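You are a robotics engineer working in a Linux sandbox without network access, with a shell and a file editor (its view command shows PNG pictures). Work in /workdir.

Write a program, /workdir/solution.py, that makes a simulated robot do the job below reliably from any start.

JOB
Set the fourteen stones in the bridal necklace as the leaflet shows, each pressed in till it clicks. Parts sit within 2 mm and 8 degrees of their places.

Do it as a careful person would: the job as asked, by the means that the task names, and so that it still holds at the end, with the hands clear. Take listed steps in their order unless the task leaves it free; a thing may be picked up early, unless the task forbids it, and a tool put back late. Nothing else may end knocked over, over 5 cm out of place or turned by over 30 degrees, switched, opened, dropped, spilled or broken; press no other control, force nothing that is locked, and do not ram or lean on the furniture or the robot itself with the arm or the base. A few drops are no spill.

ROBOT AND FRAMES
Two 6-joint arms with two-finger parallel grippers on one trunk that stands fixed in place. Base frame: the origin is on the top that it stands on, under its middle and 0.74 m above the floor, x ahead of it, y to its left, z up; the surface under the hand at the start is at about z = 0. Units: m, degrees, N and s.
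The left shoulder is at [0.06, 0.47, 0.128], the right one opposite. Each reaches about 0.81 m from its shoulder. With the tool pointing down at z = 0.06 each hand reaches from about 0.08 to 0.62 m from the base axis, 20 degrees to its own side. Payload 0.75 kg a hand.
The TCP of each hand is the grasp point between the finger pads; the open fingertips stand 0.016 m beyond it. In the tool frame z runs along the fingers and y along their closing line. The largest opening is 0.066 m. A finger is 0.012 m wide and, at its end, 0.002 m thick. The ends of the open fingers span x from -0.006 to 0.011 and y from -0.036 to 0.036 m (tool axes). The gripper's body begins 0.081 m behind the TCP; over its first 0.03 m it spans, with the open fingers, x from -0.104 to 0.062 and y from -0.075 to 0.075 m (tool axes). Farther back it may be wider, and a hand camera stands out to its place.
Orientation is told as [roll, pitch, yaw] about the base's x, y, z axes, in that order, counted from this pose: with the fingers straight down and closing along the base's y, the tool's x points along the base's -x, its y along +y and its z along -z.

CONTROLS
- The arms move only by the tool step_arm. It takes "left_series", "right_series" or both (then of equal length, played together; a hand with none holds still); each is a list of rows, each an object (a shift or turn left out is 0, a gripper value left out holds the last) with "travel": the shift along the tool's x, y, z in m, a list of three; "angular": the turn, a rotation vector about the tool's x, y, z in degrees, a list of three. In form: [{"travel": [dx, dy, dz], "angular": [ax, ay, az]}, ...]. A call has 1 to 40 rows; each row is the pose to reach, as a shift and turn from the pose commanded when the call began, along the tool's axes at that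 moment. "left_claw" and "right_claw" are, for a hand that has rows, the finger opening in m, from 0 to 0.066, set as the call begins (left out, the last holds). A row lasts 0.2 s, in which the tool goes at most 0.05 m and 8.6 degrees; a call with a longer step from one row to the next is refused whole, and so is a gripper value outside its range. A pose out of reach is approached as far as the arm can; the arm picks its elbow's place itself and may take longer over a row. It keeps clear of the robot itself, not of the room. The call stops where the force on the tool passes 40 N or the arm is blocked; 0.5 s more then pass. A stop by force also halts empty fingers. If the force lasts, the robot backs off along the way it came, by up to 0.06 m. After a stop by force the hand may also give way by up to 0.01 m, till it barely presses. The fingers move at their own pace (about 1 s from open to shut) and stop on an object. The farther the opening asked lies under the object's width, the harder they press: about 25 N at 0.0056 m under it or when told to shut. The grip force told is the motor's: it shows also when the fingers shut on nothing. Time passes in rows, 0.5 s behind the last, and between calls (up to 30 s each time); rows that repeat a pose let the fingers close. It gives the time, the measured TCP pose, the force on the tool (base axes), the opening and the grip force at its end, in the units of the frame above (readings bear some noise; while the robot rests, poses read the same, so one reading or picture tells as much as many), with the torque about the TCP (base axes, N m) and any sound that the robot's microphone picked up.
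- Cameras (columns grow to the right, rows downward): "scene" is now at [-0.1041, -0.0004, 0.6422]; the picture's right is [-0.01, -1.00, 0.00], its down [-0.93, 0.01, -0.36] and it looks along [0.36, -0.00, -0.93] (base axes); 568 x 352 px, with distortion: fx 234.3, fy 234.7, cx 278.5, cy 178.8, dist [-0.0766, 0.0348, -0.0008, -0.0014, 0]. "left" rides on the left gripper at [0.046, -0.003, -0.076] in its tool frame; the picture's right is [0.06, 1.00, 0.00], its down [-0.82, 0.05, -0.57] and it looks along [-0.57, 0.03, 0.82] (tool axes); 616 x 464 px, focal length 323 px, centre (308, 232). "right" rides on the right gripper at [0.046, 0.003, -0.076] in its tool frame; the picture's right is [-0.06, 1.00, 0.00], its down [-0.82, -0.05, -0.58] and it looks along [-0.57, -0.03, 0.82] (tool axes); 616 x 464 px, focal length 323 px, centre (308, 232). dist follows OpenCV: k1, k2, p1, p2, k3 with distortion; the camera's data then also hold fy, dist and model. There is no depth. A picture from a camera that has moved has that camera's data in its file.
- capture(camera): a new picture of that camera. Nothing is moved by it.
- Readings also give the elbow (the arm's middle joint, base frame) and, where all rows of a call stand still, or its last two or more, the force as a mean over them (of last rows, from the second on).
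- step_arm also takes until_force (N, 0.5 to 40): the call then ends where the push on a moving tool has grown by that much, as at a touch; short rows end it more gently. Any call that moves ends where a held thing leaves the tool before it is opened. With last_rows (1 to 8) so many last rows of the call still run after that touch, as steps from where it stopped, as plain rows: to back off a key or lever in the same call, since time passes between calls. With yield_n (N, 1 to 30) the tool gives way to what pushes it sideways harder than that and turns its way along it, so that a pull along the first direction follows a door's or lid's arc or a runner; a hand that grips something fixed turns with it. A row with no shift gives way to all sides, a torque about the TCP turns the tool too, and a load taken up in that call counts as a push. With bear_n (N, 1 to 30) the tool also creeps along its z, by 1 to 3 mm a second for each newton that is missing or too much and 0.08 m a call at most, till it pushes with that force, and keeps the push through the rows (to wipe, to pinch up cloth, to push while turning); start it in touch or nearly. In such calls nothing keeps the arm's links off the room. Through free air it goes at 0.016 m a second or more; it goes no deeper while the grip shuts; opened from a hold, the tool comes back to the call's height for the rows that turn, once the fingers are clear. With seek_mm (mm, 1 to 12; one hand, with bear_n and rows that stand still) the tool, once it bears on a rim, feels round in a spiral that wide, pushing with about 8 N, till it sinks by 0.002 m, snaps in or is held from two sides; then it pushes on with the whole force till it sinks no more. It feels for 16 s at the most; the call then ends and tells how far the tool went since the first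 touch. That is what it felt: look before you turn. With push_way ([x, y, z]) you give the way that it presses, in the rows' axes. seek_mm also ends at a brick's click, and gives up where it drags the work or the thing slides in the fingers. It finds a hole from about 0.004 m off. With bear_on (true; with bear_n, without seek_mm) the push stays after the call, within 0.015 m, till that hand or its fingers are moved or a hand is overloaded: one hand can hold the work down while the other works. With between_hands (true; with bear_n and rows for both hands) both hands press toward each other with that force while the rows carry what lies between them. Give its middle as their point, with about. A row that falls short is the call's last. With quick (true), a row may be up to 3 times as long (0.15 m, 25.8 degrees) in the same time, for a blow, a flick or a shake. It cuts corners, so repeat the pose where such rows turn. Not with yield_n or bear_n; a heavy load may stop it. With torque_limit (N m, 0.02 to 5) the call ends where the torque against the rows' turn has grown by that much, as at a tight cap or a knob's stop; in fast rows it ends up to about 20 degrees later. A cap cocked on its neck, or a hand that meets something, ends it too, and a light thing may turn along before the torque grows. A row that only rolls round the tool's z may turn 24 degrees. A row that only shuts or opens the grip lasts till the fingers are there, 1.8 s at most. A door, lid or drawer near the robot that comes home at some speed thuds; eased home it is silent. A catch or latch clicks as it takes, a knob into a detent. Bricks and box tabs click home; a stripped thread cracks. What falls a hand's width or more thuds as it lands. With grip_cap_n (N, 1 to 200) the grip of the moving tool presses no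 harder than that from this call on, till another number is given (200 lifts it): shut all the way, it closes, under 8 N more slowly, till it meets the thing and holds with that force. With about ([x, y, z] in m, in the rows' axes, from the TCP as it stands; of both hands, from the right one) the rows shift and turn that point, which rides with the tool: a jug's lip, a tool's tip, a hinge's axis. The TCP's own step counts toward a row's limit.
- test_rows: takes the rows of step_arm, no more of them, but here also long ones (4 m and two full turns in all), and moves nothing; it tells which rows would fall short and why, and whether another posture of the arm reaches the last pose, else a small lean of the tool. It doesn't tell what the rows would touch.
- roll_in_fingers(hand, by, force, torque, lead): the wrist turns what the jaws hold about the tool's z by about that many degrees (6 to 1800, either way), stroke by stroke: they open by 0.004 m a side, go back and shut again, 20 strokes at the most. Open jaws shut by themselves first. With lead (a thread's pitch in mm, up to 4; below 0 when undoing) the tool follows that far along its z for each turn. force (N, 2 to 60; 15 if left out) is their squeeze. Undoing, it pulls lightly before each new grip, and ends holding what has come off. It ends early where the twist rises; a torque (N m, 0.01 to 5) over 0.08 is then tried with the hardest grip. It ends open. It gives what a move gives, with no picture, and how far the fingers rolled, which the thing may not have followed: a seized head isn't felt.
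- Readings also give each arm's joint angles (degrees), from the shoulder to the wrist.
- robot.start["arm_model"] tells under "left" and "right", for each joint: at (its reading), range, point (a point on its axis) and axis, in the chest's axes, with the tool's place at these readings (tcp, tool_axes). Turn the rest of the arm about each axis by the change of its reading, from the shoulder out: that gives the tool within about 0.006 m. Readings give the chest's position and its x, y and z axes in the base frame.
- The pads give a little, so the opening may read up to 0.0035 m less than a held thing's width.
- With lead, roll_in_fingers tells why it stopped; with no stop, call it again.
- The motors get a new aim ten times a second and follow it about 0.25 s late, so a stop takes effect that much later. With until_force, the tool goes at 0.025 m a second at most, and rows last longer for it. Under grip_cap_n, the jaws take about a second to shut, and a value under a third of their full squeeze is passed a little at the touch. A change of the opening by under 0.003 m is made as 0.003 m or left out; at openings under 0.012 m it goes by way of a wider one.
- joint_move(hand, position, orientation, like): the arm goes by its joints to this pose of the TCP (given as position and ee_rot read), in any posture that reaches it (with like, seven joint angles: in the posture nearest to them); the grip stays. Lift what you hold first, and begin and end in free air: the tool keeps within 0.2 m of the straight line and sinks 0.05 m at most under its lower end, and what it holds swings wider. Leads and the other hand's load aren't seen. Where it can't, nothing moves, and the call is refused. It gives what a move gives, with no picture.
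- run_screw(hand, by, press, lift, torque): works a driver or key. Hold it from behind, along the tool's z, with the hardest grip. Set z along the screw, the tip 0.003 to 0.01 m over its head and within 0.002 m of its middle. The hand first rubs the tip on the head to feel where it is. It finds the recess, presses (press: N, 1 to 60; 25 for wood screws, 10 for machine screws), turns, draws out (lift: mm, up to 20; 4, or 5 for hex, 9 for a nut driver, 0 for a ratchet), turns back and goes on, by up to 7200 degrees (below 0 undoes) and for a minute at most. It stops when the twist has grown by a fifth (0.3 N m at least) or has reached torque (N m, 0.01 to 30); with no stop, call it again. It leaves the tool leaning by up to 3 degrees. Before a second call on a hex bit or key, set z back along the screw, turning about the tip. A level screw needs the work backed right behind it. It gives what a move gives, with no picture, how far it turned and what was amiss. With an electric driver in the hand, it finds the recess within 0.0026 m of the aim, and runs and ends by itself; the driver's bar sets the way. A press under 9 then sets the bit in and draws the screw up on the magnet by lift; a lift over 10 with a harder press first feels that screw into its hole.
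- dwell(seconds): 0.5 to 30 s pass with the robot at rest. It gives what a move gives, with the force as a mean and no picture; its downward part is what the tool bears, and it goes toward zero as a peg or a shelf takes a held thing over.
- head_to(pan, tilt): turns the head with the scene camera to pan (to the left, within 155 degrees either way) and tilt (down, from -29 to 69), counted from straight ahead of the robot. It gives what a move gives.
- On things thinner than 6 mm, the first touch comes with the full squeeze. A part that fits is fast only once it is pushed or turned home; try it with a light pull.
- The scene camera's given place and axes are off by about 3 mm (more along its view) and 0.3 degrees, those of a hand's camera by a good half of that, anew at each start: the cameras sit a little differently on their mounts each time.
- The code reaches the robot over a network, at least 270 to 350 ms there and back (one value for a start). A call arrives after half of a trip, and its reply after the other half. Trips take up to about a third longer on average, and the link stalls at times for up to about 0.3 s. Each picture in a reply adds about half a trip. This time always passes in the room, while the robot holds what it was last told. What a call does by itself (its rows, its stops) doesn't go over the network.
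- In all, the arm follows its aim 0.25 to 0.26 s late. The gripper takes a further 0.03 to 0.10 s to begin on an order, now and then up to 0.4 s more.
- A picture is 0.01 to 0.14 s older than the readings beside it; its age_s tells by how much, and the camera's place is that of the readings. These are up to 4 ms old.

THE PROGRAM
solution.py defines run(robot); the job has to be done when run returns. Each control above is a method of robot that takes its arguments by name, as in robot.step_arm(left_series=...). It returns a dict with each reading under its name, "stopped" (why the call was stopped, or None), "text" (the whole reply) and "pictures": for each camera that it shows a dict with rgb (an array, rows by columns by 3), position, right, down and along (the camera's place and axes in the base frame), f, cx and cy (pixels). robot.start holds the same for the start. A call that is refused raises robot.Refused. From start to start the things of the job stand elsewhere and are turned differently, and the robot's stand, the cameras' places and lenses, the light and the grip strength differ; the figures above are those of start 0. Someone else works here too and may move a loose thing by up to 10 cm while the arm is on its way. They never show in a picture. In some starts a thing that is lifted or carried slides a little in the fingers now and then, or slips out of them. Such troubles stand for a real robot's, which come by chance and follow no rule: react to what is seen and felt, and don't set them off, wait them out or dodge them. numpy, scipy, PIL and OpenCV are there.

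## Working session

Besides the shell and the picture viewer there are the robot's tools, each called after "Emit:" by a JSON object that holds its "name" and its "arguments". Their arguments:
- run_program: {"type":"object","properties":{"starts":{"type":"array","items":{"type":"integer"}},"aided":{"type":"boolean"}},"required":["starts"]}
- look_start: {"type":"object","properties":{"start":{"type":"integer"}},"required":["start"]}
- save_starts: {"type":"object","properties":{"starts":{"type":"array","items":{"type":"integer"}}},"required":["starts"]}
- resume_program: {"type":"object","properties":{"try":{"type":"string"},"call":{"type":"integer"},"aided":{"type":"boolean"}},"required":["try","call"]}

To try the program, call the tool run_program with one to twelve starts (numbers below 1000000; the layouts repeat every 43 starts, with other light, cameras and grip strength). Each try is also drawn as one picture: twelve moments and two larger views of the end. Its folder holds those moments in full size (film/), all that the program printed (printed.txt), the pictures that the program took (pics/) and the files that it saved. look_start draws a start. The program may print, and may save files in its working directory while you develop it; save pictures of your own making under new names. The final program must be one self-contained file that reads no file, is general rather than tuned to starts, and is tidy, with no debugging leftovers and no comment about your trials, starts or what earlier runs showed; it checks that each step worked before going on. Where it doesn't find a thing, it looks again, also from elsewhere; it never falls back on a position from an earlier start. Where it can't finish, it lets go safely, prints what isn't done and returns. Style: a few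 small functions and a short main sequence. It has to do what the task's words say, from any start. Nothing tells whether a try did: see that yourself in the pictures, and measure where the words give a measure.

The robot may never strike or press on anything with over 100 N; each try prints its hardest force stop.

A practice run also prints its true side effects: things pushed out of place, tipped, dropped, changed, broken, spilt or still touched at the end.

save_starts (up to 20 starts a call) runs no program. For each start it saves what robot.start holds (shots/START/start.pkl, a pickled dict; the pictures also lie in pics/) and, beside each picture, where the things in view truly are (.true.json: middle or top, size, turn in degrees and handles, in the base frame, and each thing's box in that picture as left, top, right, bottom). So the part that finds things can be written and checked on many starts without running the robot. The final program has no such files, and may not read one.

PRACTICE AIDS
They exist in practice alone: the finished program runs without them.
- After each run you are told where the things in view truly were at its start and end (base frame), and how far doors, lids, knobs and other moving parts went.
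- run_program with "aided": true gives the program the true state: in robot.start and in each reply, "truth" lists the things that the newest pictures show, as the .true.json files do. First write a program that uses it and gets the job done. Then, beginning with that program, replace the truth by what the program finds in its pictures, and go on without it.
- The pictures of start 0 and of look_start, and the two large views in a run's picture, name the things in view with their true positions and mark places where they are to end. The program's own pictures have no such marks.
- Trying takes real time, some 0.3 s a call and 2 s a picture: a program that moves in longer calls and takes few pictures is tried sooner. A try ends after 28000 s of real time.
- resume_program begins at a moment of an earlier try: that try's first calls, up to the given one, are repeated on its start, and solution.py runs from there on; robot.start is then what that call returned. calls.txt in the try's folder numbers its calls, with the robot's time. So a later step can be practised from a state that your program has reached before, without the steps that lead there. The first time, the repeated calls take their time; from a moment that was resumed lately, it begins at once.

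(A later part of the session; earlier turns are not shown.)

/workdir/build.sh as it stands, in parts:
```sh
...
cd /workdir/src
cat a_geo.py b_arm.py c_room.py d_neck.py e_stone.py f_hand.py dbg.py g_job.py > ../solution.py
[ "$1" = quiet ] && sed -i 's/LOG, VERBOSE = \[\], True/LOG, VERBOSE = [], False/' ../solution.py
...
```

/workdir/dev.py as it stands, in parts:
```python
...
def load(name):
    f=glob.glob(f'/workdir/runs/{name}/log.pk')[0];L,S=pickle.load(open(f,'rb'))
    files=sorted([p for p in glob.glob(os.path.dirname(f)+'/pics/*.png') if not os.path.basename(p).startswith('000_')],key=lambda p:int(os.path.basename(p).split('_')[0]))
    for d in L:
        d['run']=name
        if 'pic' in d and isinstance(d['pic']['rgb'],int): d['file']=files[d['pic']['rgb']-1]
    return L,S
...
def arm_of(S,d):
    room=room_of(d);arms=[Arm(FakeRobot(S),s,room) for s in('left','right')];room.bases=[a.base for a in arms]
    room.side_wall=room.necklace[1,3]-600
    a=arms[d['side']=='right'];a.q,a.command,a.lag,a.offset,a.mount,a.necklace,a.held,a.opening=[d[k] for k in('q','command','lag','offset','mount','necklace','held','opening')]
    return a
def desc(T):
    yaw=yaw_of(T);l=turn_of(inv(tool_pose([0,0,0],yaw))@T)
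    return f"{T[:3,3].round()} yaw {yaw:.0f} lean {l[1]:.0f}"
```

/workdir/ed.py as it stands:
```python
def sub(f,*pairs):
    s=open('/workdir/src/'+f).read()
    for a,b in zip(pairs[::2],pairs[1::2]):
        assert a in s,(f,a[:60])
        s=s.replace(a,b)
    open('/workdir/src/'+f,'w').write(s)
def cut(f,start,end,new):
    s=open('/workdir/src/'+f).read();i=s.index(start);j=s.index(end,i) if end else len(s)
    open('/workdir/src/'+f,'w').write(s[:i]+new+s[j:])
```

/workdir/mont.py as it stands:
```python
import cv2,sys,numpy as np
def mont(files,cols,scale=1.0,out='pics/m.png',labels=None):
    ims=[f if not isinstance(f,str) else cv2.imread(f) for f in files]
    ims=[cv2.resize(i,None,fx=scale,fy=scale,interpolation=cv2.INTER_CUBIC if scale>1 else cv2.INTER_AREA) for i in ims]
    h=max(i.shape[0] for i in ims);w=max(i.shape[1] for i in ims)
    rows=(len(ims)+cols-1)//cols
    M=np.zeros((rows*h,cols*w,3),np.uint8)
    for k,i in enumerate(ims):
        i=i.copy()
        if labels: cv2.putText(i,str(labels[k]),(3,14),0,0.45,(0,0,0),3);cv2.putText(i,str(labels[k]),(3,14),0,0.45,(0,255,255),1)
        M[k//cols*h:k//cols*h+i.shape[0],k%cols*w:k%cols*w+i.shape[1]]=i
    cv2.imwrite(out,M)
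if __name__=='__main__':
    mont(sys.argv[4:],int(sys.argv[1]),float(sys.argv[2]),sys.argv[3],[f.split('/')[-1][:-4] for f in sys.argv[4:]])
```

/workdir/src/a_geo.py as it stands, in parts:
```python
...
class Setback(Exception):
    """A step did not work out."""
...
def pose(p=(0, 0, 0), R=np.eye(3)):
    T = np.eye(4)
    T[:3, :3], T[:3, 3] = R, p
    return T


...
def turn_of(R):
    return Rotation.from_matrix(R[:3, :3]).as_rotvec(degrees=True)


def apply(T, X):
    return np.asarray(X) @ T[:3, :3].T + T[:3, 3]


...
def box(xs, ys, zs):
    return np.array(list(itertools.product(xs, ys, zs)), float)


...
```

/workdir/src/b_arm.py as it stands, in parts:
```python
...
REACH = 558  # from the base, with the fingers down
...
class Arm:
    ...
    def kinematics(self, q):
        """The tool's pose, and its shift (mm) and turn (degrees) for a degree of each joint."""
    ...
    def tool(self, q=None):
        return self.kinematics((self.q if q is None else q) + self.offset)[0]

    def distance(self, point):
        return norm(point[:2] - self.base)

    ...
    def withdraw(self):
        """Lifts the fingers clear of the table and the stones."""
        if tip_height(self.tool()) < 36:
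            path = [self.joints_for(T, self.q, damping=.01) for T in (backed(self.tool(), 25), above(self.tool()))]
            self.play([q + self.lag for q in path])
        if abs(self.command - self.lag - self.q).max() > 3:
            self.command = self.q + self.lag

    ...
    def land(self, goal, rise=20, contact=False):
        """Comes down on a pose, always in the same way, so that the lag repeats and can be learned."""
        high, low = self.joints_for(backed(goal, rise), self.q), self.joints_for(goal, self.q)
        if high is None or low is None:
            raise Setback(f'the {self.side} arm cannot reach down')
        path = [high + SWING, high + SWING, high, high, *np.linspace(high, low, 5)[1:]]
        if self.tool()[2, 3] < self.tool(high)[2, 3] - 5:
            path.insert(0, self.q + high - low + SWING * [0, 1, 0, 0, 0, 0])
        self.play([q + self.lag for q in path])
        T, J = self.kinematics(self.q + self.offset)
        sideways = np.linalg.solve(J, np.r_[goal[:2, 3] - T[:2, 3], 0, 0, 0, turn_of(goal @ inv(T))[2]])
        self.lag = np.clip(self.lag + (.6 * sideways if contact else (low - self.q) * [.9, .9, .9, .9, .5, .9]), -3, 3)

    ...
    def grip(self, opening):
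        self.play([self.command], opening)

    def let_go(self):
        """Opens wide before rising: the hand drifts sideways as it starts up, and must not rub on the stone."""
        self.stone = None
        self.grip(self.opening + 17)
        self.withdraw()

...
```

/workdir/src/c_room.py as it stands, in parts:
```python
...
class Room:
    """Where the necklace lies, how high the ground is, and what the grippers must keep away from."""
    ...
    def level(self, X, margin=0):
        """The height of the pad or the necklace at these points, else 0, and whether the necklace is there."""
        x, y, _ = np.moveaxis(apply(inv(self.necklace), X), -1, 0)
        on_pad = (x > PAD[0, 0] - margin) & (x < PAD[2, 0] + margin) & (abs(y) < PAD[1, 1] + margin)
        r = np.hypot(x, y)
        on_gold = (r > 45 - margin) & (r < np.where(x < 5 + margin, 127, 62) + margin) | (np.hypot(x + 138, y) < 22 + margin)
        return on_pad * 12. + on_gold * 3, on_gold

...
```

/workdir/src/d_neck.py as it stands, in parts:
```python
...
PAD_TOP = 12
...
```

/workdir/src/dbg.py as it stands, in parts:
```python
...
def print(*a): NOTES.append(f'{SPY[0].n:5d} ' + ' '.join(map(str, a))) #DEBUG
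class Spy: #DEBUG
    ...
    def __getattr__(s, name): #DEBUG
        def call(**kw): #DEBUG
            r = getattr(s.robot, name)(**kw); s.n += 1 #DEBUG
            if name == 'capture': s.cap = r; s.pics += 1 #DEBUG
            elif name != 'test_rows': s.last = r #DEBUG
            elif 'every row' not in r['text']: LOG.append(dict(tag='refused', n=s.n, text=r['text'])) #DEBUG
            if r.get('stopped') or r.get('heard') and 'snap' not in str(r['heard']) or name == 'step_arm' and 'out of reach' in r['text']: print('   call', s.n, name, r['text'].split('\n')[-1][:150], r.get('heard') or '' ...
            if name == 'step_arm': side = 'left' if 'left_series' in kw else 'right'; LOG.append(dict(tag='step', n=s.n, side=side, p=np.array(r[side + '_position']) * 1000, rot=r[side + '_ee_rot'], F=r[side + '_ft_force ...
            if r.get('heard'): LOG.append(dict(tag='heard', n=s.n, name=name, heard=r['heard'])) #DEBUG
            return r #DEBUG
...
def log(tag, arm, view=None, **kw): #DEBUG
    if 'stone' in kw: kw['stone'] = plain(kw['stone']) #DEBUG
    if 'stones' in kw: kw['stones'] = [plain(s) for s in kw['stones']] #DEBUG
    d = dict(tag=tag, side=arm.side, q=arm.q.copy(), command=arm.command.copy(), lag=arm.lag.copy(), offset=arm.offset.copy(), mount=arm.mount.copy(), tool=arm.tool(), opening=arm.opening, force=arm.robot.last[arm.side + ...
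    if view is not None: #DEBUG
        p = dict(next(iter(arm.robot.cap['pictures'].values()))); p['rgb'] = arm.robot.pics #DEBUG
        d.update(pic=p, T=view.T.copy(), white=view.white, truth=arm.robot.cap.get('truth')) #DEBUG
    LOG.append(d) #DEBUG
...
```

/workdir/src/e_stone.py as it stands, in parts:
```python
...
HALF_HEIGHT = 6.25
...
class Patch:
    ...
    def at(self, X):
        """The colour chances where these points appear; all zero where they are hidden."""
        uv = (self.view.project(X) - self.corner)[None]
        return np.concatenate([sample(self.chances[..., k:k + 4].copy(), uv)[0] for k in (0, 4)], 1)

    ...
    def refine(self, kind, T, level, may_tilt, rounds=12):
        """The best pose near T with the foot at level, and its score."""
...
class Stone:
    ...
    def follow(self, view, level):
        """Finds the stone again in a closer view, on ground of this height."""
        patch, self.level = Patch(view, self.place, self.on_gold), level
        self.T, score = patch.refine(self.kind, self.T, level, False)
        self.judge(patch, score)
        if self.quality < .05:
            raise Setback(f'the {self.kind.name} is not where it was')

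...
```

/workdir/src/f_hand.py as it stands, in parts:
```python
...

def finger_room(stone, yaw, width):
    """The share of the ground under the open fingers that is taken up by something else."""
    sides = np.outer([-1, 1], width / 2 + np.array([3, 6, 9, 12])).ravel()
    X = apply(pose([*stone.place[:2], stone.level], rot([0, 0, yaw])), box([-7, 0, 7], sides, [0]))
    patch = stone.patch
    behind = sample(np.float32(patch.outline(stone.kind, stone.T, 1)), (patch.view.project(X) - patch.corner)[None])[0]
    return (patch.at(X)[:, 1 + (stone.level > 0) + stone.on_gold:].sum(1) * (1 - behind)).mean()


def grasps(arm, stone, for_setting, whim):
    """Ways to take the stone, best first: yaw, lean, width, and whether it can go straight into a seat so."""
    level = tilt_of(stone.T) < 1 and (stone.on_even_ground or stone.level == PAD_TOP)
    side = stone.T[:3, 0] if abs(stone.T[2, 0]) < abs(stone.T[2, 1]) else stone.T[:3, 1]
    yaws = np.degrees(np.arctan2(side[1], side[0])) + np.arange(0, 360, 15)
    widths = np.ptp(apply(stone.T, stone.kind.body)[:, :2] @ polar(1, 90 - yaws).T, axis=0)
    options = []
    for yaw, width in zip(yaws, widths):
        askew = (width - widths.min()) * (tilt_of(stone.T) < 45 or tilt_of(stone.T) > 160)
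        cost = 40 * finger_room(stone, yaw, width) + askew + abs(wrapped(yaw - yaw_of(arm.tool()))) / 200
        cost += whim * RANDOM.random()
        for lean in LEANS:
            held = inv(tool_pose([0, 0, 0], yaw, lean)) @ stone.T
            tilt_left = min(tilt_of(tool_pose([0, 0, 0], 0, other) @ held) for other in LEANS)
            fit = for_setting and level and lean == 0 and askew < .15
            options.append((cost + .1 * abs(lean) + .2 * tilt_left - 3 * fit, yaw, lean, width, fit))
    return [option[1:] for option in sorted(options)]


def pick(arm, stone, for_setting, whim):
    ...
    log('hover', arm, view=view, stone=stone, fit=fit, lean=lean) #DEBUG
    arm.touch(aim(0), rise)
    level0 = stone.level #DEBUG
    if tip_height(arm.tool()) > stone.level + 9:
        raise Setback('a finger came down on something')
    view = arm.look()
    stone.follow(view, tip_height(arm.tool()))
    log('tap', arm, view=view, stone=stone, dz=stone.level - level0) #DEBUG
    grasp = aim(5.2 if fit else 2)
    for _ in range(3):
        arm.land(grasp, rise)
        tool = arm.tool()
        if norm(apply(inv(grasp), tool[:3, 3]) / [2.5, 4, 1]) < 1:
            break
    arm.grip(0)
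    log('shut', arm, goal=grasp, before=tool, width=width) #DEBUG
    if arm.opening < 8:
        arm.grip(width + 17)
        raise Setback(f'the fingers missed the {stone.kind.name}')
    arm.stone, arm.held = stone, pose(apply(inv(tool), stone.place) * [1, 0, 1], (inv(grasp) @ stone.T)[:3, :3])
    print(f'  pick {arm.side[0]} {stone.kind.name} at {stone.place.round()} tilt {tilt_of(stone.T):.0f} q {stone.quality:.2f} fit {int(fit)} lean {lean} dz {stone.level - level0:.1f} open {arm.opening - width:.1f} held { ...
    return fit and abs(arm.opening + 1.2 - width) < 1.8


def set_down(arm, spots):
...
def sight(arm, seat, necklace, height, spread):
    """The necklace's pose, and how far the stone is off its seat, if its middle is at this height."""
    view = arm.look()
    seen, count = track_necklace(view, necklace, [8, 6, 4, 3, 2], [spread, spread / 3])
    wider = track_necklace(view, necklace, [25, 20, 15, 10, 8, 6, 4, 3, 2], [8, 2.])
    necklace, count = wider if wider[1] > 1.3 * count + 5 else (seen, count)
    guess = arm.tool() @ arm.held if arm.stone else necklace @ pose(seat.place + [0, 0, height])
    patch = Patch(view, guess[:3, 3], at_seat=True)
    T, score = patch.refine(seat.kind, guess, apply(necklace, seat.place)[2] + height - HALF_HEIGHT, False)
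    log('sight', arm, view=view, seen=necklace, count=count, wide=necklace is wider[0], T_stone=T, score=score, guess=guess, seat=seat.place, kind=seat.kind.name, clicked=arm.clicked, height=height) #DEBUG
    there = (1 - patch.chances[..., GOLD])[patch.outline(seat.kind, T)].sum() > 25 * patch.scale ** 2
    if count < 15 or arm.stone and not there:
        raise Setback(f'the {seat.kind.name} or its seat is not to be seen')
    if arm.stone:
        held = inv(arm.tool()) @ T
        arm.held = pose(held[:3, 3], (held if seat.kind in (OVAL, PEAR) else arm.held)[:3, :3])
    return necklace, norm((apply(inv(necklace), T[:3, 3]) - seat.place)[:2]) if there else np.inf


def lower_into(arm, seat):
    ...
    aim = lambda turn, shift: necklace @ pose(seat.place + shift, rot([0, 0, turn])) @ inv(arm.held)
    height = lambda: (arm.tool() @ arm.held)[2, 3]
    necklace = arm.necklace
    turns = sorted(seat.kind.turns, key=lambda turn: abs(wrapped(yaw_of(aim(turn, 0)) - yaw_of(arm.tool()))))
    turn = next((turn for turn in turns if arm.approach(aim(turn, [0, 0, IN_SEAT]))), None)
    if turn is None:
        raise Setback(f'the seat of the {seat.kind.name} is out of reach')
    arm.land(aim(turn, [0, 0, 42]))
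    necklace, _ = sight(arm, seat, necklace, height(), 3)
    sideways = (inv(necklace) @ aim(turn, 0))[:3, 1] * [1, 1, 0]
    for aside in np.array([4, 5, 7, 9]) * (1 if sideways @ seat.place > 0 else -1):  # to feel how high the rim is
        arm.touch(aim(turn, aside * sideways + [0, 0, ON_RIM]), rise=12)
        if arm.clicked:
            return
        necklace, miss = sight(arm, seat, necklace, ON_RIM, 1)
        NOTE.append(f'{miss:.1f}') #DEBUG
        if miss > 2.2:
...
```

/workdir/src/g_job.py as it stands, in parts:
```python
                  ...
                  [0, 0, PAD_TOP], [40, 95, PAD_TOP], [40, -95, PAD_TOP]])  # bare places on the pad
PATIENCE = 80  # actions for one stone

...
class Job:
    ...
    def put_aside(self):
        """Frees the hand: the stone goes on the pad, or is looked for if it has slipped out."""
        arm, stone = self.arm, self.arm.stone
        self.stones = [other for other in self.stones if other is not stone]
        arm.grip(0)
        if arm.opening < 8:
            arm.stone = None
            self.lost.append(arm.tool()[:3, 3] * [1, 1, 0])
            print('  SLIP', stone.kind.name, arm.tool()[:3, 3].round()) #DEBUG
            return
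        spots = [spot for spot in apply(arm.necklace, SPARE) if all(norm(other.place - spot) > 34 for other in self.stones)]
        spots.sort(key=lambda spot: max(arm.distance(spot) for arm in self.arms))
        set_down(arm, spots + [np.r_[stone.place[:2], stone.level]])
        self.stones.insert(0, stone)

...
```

```bash
cd /workdir && cat > q9.py <<'E'
from dev import *
r,side,a,b=sys.argv[1],sys.argv[2],int(sys.argv[3]),int(sys.argv[4])
L,S=load(r);arm=None
for d in L:
    if 'command' in d and d['side']==side and a<=d['n']<=b:
        arm=arm or arm_of(S,d)
        A,B=arm.kinematics(d['command'])[0],arm.kinematics(d['q'])[0]
        print(d['n'],d['tag'],desc(B),'cmd-q',(A-B)[:3,3].round(1),turn_of(A@inv(B)).round(1),(d['command']-d['q']).round(1))
E
python q9.py 021_start32 left 0 215; sed -n 130,156p runs/021_start32/calls.txt | cut -c1-200
```

```text
10 cal [307. -10. 120.] yaw -0 lean 20 cmd-q [-3.2  0.2 -0.2] [-0.   0.2  0. ] [ 0.2 -1.3  2.6  0.1 -1.3 -0.1]
13 cal [305. -13.  61.] yaw 1 lean 2 cmd-q [-0.7 -0.3  9.3] [-1.  -0.9  0. ] [ 0.2 -1.5  1.  -0.3 -0.7  0.3]
16 cal [304.  -9.  68.] yaw -69 lean 1 cmd-q [ 0.2 -2.1 12. ] [-1.3 -0.7 -0.7] [ 0.1 -1.2 -0.1 -0.  -0.2 -0.6]
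19 cal [311. -12.  79.] yaw -149 lean -2 cmd-q [ 2.8 -0.   0.5] [-0.3 -0.2 -0.3] [-0.3  0.  -0.1 -0.  -0.3 -0.5]
24 cal [312. -14.  80.] yaw 51 lean 2 cmd-q [0.7 1.1 0.2] [-0.   0.1  0.5] [-0.2 -0.2  0.2  0.1 -0.1  0.3]
27 cal [302. -11.  85.] yaw -68 lean -25 cmd-q [1.9 0.7 7.4] [-0.8 -0.7 -0.2] [-0.2 -1.   0.3  0.  -0.4 -0.5]
30 cal [303. -14. 173.] yaw -0 lean 11 cmd-q [ 1.2  0.6 -1.7] [-0.1  0.1  0.7] [-0.2 -1.9  4.  -0.  -2.3  0. ]
103 inspect [238.  46.  94.] yaw 2 lean 1 cmd-q [-1.1 -2.8 -0.5] [ 0.2  0.3 -0.4] [ 0.2  0.6 -0.9  0.2  0.6 -0.3]
108 hover [236.  47.  54.] yaw 34 lean 2 cmd-q [ 1.   3.3 -4. ] [ 0.8  0.2 -0.6] [-0.2  0.4  0.2 -0.1  0.3 -0.8]
112 tap [239.  48.  30.] yaw 32 lean 2 cmd-q [ -0.9   4.3 -12.7] [ 1.1  0.6 -0.5] [-0.2  1.2  0.8  0.1 -0.7 -0.7]
114 shut [237.  50.  35.] yaw 33 lean 2 cmd-q [ 0.3  3.4 -3.6] [ 0.7  0.4 -0.5] [-0.2  0.3  0.3  0.1  0.2 -0.8]
120 sight [302. -30.  58.] yaw 1 lean 1 cmd-q [-0.6  2.  -3.7] [ 0.6  0.2 -0.5] [ 0.   0.2  0.4 -0.1  0.1 -0.5]
124 sight [302. -29.  38.] yaw 1 lean 1 cmd-q [ -1.4   4.9 -10.7] [ 1.3  0.4 -0.6] [-0.   0.5  1.1 -0.2 -0.3 -0.6]
127 sight [303. -26.  40.] yaw 1 lean 1 cmd-q [ -1.5   3.8 -10.1] [ 1.1  0.3 -0.7] [ 0.1  0.5  1.  -0.3 -0.4 -0.6]
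129 sight [303. -31.  38.] yaw 1 lean 1 cmd-q [-1.5  3.  -5.4] [ 0.7  0.4 -0.6] [-0.   0.2  0.7  0.  -0.  -0.7]
130 press [302. -30.  37.] yaw 1 lean 1 cmd-q [ -4.2   8.5 -20.9] [ 2.7  1.3 -0.6] [ 0.   1.4  1.4 -0.1  0.1 -0.6]
143 search [221.  92. 254.] yaw 1 lean 1 cmd-q [ 0.2 -4.8  1.4] [ 0.5  0.1 -0.7] [ 0.3  1.4 -2.2 -0.1  1.3 -0.4]
146 search [ 70.  69. 250.] yaw 0 lean 1 cmd-q [1.2 0.3 5.3] [ 0.3  0.6 -0.4] [-0.5  0.3 -1.4  0.6  1.4 -0.7]
149 search [ 97. 256. 253.] yaw 1 lean 1 cmd-q [3.2 2.3 1.1] [ 0.8  0.4 -0.7] [-1.2  0.3 -0.4  0.3  1.  -1.9]
152 search [245. 339. 248.] yaw 1 lean 1 cmd-q [ 6.3 -3.2  6.4] [ 0.6 -0.3 -0.9] [ 0.4  1.5 -2.4 -0.6  0.9 -0.6]
155 inspect [358. 356.  90.] yaw 2 lean -0 cmd-q [ -4.1   6.3 -13. ] [ 1.1  0.5 -0.4] [-0.3  0.7  1.9 -1.  -1.8 -0.2]
160 hover [362. 356.  46.] yaw 34 lean 1 cmd-q [ -8.    8.  -12.5] [ 1.4  1.  -0.1] [-0.3  0.7  2.1 -1.2 -1.4  0.4]
164 tap [357. 362.  17.] yaw 35 lean 1 cmd-q [ -9.1   8.9 -14.6] [ 1.4  1.2 -0.6] [-0.4  1.2  2.1 -1.2 -1.7 -0.2]
167 shut [356. 364.  18.] yaw 35 lean 1 cmd-q [ -8.5   7.8 -11.7] [ 1.4  1.3 -0.4] [-0.2  1.   1.7 -1.3 -1.   0.2]
177 down [235.  48.  31.] yaw 31 lean 2 cmd-q [ -8.4   8.1 -13.2] [ 1.   1.1 -0.3] [ 0.3  0.2  2.5  0.7 -1.3 -0.3]
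182 inspect [234.  49.  80.] yaw 31 lean 1 cmd-q [-7.2  2.6 -0.9] [-0.9  0.5 -0.4] [ 0.4 -1.3  2.3  0.9 -1.6 -0.4]
187 hover [236.  49.  50.] yaw 31 lean 2 cmd-q [ -8.2   7.8 -14. ] [ 0.9  1.2 -0.2] [ 0.2  0.2  2.7  0.9 -1.5 -0.4]
190 tap [239.  50.  30.] yaw 31 lean 2 cmd-q [-10.4   8.2 -17.3] [ 1.   1.1 -0.2] [ 0.5  0.5  3.   0.8 -2.1 -0.2]
192 shut [237.  50.  34.] yaw 31 lean 1 cmd-q [ -9.1   7.1 -12.5] [ 0.7  1.2 -0.1] [ 0.3  0.1  2.6  1.  -1.6 -0.3]
198 sight [327.  24.  58.] yaw 1 lean 1 cmd-q [ -8.1   6.7 -14.6] [ 0.8  1.1 -0.1] [ 0.2 -0.3  3.4  0.6 -1.8 -0.1]
202 sight [331.  28.  37.] yaw 2 lean 1 cmd-q [ -8.4  10.1 -19.6] [ 1.4  1.2 -0.4] [ 0.1  0.2  3.7  0.3 -2.  -0.5]
206 sight [334.  29.  39.] yaw 1 lean 0 cmd-q [-10.6   9.8 -23.2] [ 1.3  1.4 -0.1] [ 0.2  0.3  4.2  0.6 -2.6 -0.2]
208 sight [333.  26.  39.] yaw 1 lean 1 cmd-q [ -8.5   7.3 -13.7] [ 0.7  0.9 -0.3] [ 0.2 -0.4  3.5  0.5 -2.  -0.3]
210 sight [333.  25.  44.] yaw 1 lean 0 cmd-q [ -8.3   6.8 -15. ] [ 0.5  0.9 -0.3] [ 0.2 -0.4  3.7  0.6 -2.4 -0.3]
212 sight [333.  23.  53.] yaw 1 lean -0 cmd-q [ -8.    7.1 -15.1] [ 0.6  0.8 -0.2] [ 0.2 -0.4  3.8  0.5 -2.4 -0.2]
214 sight [331.  22.  69.] yaw 1 lean -1 cmd-q [ -8.7   6.  -15.1] [ 0.6  1.  -0.2] [ 0.3 -0.3  3.6  0.6 -2.2 -0.2]
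130 190.6 s step_arm
131 192.3 s step_arm
132 193.6 s step_arm
133 194.8 s step_arm
134 195.2 s test_rows
135 199.4 s step_arm
136 199.8 s test_rows
137 202.4 s step_arm
138 202.8 s capture
139 203.6 s test_rows
140 206.3 s step_arm
141 206.6 s test_rows
142 209.9 s step_arm
143 210.4 s capture
144 211.3 s test_rows
145 213.2 s step_arm
146 213.6 s capture
147 214.8 s test_rows
148 217.1 s step_arm
149 217.4 s capture
150 218.3 s test_rows
151 220.6 s step_arm
152 221.0 s capture
153 221.9 s test_rows
154 224.2 s step_arm
155 224.5 s capture
156 225.3 s test_rows
```

```bash
cd /workdir && cp -r src old/src_021 && cat > /tmp/p1.py <<'E'
from ed import *
sub('b_arm.py',"if abs(self.command - self.lag - self.q).max() > 3:","if abs(self.command - self.lag - self.q).max() > 10:",
 "[.9, .9, .9, .9, .5, .9]), -3, 3)","[.9, .9, .9, .9, .5, .9]), -6, 6)")
sub('e_stone.py',"if self.quality < .05:","if self.quality < -.25:")
sub('f_hand.py',
'''def finger_room(stone, yaw, width):''','''def finger_room(stone, yaw, width, room):''',
'''    return (patch.at(X)[:, 1 + (stone.level > 0) + stone.on_gold:].sum(1) * (1 - behind)).mean()''',
'''    taken = patch.at(X)[:, 1 + (stone.level > 0) + stone.on_gold:].sum(1) * (1 - behind)
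    return np.maximum(taken, room.level(X, 2)[0] > stone.level + 4).mean()''',
"finger_room(stone, yaw, width) + askew","finger_room(stone, yaw, width, arm.room) + askew",
"grasp = aim(5.2 if fit else 2)","grasp = aim(2 if lean else 5.2)",
'''    if arm.opening < 8:
        arm.grip(width + 17)
        raise Setback(f'the fingers missed the {stone.kind.name}')
''','''    try:
        if arm.opening < 8:
            raise Setback(f'the fingers missed the {stone.kind.name}')
        arm.withdraw()
    except Setback:
        arm.let_go()
        raise
''',
'''    """The necklace's pose, and how far the stone is off its seat, if its middle is at this height."""''',
'''    """The necklace's pose, and how far the stone is off its seat; its middle is at this height, else where it is held."""''',
'''    T, score = patch.refine(seat.kind, guess, apply(necklace, seat.place)[2] + height - HALF_HEIGHT, False)''',
'''    middle = apply(necklace, seat.place)[2] + height if height else guess[2, 3]
    T, score = patch.refine(seat.kind, guess, middle - HALF_HEIGHT, False)
    held = inv(arm.tool()) @ T''',
'''    if count < 15 or arm.stone and not there:''','''    if count < 15 or arm.stone and not (there and 3 < held[2, 3] < 23):''',
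'''        held = inv(arm.tool()) @ T
        arm.held''','''        arm.held''',
"sight(arm, seat, necklace, height(), 3)","sight(arm, seat, necklace, None, 3)")
cut('g_job.py',"SPARE = ","PATIENCE",'''# Bare places on the pad and on the table in front of it.
SPARE = np.r_[box([-140], [-52, 52, -87, 87], [PAD_TOP]), box([-110, 40], [-100, 100], [PAD_TOP]),
              box([-197], [0, -40, 40, -80, 80], [0])]
''')
sub('g_job.py',"spots.sort(key=lambda spot: max(arm.distance(spot) for arm in self.arms))",
 "spots.sort(key=lambda spot: max(REACH - 20, *(arm.distance(spot) for arm in self.arms)))")
sub('dbg.py',"stopped=r['stopped']))","stopped=r['stopped'], text=r['text'].split('\\n')[-1]))")
E
python /tmp/p1.py && ./build.sh && python - <<'E'
from dev import *
import json
# pad spots: distance to the gold and necklace positions over layouts
R=Room();R.necklace=pose()
S=np.r_[box([-140], [-52, 52, -87, 87], [PAD_TOP]), box([-110, 40], [-100, 100], [PAD_TOP]),box([-197], [0, -40, 40, -80, 80], [0])]
for s in S:
    print(s,[m for m in range(0,40,2) if R.level(s,m)[1]][:1])
E
ls shots | head -3; ls shots/0; python - <<'E'
import json,glob,numpy as np
P=[]
for s in range(43):
    for f in glob.glob(f'/workdir/shots/{s}/**/*scene*.true.json',recursive=True):
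        t=json.load(open(f)); t=t if isinstance(t,list) else t.get('things',t)
        for x in t:
            if 'necklace' in x['name']: P.append((s,*np.round(np.array(x.get('centre') or x.get('middle'))*1000),x.get('turn',x.get('yaw'))))
        break
print(P)
E
```

```text
1175 ../solution.py
[-140.  -52.   12.] [24]
[-140.   52.   12.] [24]
[-140.  -87.   12.] [38]
[-140.   87.   12.] [38]
[-110. -100.   12.] [22]
[-110.  100.   12.] [22]
[  40. -100.   12.] [36]
[ 40. 100.  12.] [36]
[-197.    0.    0.] [38]
[-197.  -40.    0.] []
[-197.   40.    0.] []
[-197.  -80.    0.] []
[-197.   80.    0.] []
0
1
10
pics
start.pkl
[(0, np.float64(273.0), np.float64(20.0), np.float64(15.0), -90.0), (1, np.float64(323.0), np.float64(-30.0), np.float64(15.0), -90.0), (2, np.float64(323.0), np.float64(-30.0), np.float64(15.0), -90.0), (3, np.float64(323.0), np.float64(-30.0), np.float64(15.0), -90.0), (4, np.float64(273.0), np.float64(-30.0), np.float64(15.0), -90.0), (5, np.float64(323.0), np.float64(-30.0), np.float64(15.0), -90.0), (6, np.float64(323.0), np.float64(-30.0), np.float64(15.0), -90.0), (7, np.float64(273.0), np.float64(20.0), np.float64(15.0), -90.0), (8, np.float64(323.0), np.float64(-30.0), np.float64(15.0), -90.0), (9, np.float64(323.0), np.float64(-80.0), np.float64(15.0), -90.0), (10, np.float64(323.0), np.float64(-30.0), np.float64(15.0), -90.0), (11, np.float64(323.0), np.float64(-30.0), np.float64(15.0), -90.0), (12, np.float64(273.0), np.float64(20.0), np.float64(15.0), -90.0), (13, np.float64(323.0), np.float64(20.0), np.float64(15.0), -90.0), (14, np.float64(323.0), np.float64(-30.0), np.float64(15.0), -90.0), (15, np.float64(323.0), np.float64(-30.0), np.float64(15.0), -90.0), (16, np.float64(273.0), np.float64(20.0), np.float64(15.0), -90.0), (17, np.float64(323.0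), np.float64(-80.0), np.float64(15.0), -90.0), (18, np.float64(323.0), np.float64(-30.0), np.float64(15.0), -90.0), (19, np.float64(323.0), np.float64(-30.0), np.float64(15.0), -90.0), (20, np.float64(273.0), np.float64(20.0), np.float64(15.0), -90.0), (21, np.float64(273.0), np.float64(20.0), np.float64(15.0), -90.0), (22, np.float64(323.0), np.float64(20.0), np.float64(15.0), -90.0), (23, np.float64(323.0), np.float64(-80.0), np.float64(15.0), -90.0), (24, np.float64(273.0), np.float64(20.0), np.float64(15.0), -90.0), (25, np.float64(323.0), np.float64(-30.0), np.float64(15.0), -90.0), (26, np.float64(273.0), np.float64(20.0), np.float64(15.0), -90.0), (27, np.float64(273.0), np.float64(-30.0), np.float64(15.0), -90.0), (28, np.float64(323.0), np.float64(-30.0), np.float64(15.0), -90.0), (29, np.float64(323.0), np.float64(20.0), np.float64(15.0), -90.0), (30, np.float64(323.0), np.float64(-30.0), np.float64(15.0), -90.0), (31, np.float64(323.0), np.float64(20.0), np.float64(15.0), -90.0), (32, np.float64(323.0), np.float64(-30.0), np.float64(15.0), -90.0), (33, np.float64(273.0), np.float64(20.0), np.float64(15.0), -90.0), (34, np.float64(323.0), np.float64(-80.0), np.float64(15.0), -90.0), (35, np.float64(323.0), np.float64(-30.0), np.float64(15.0), -90.0), (36, np.float64(323.0), np.float64(20.0), np.float64(15.0), -90.0), (38, np.float64(323.0), np.float64(-30.0), np.float64(15.0), -90.0), (40, np.float64(273.0), np.float64(-30.0), np.float64(15.0), -90.0), (41, np.float64(323.0), np.float64(20.0), np.float64(15.0), -90.0), (42, np.float64(273.0), np.float64(20.0), np.float64(15.0), -90.0)]
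```

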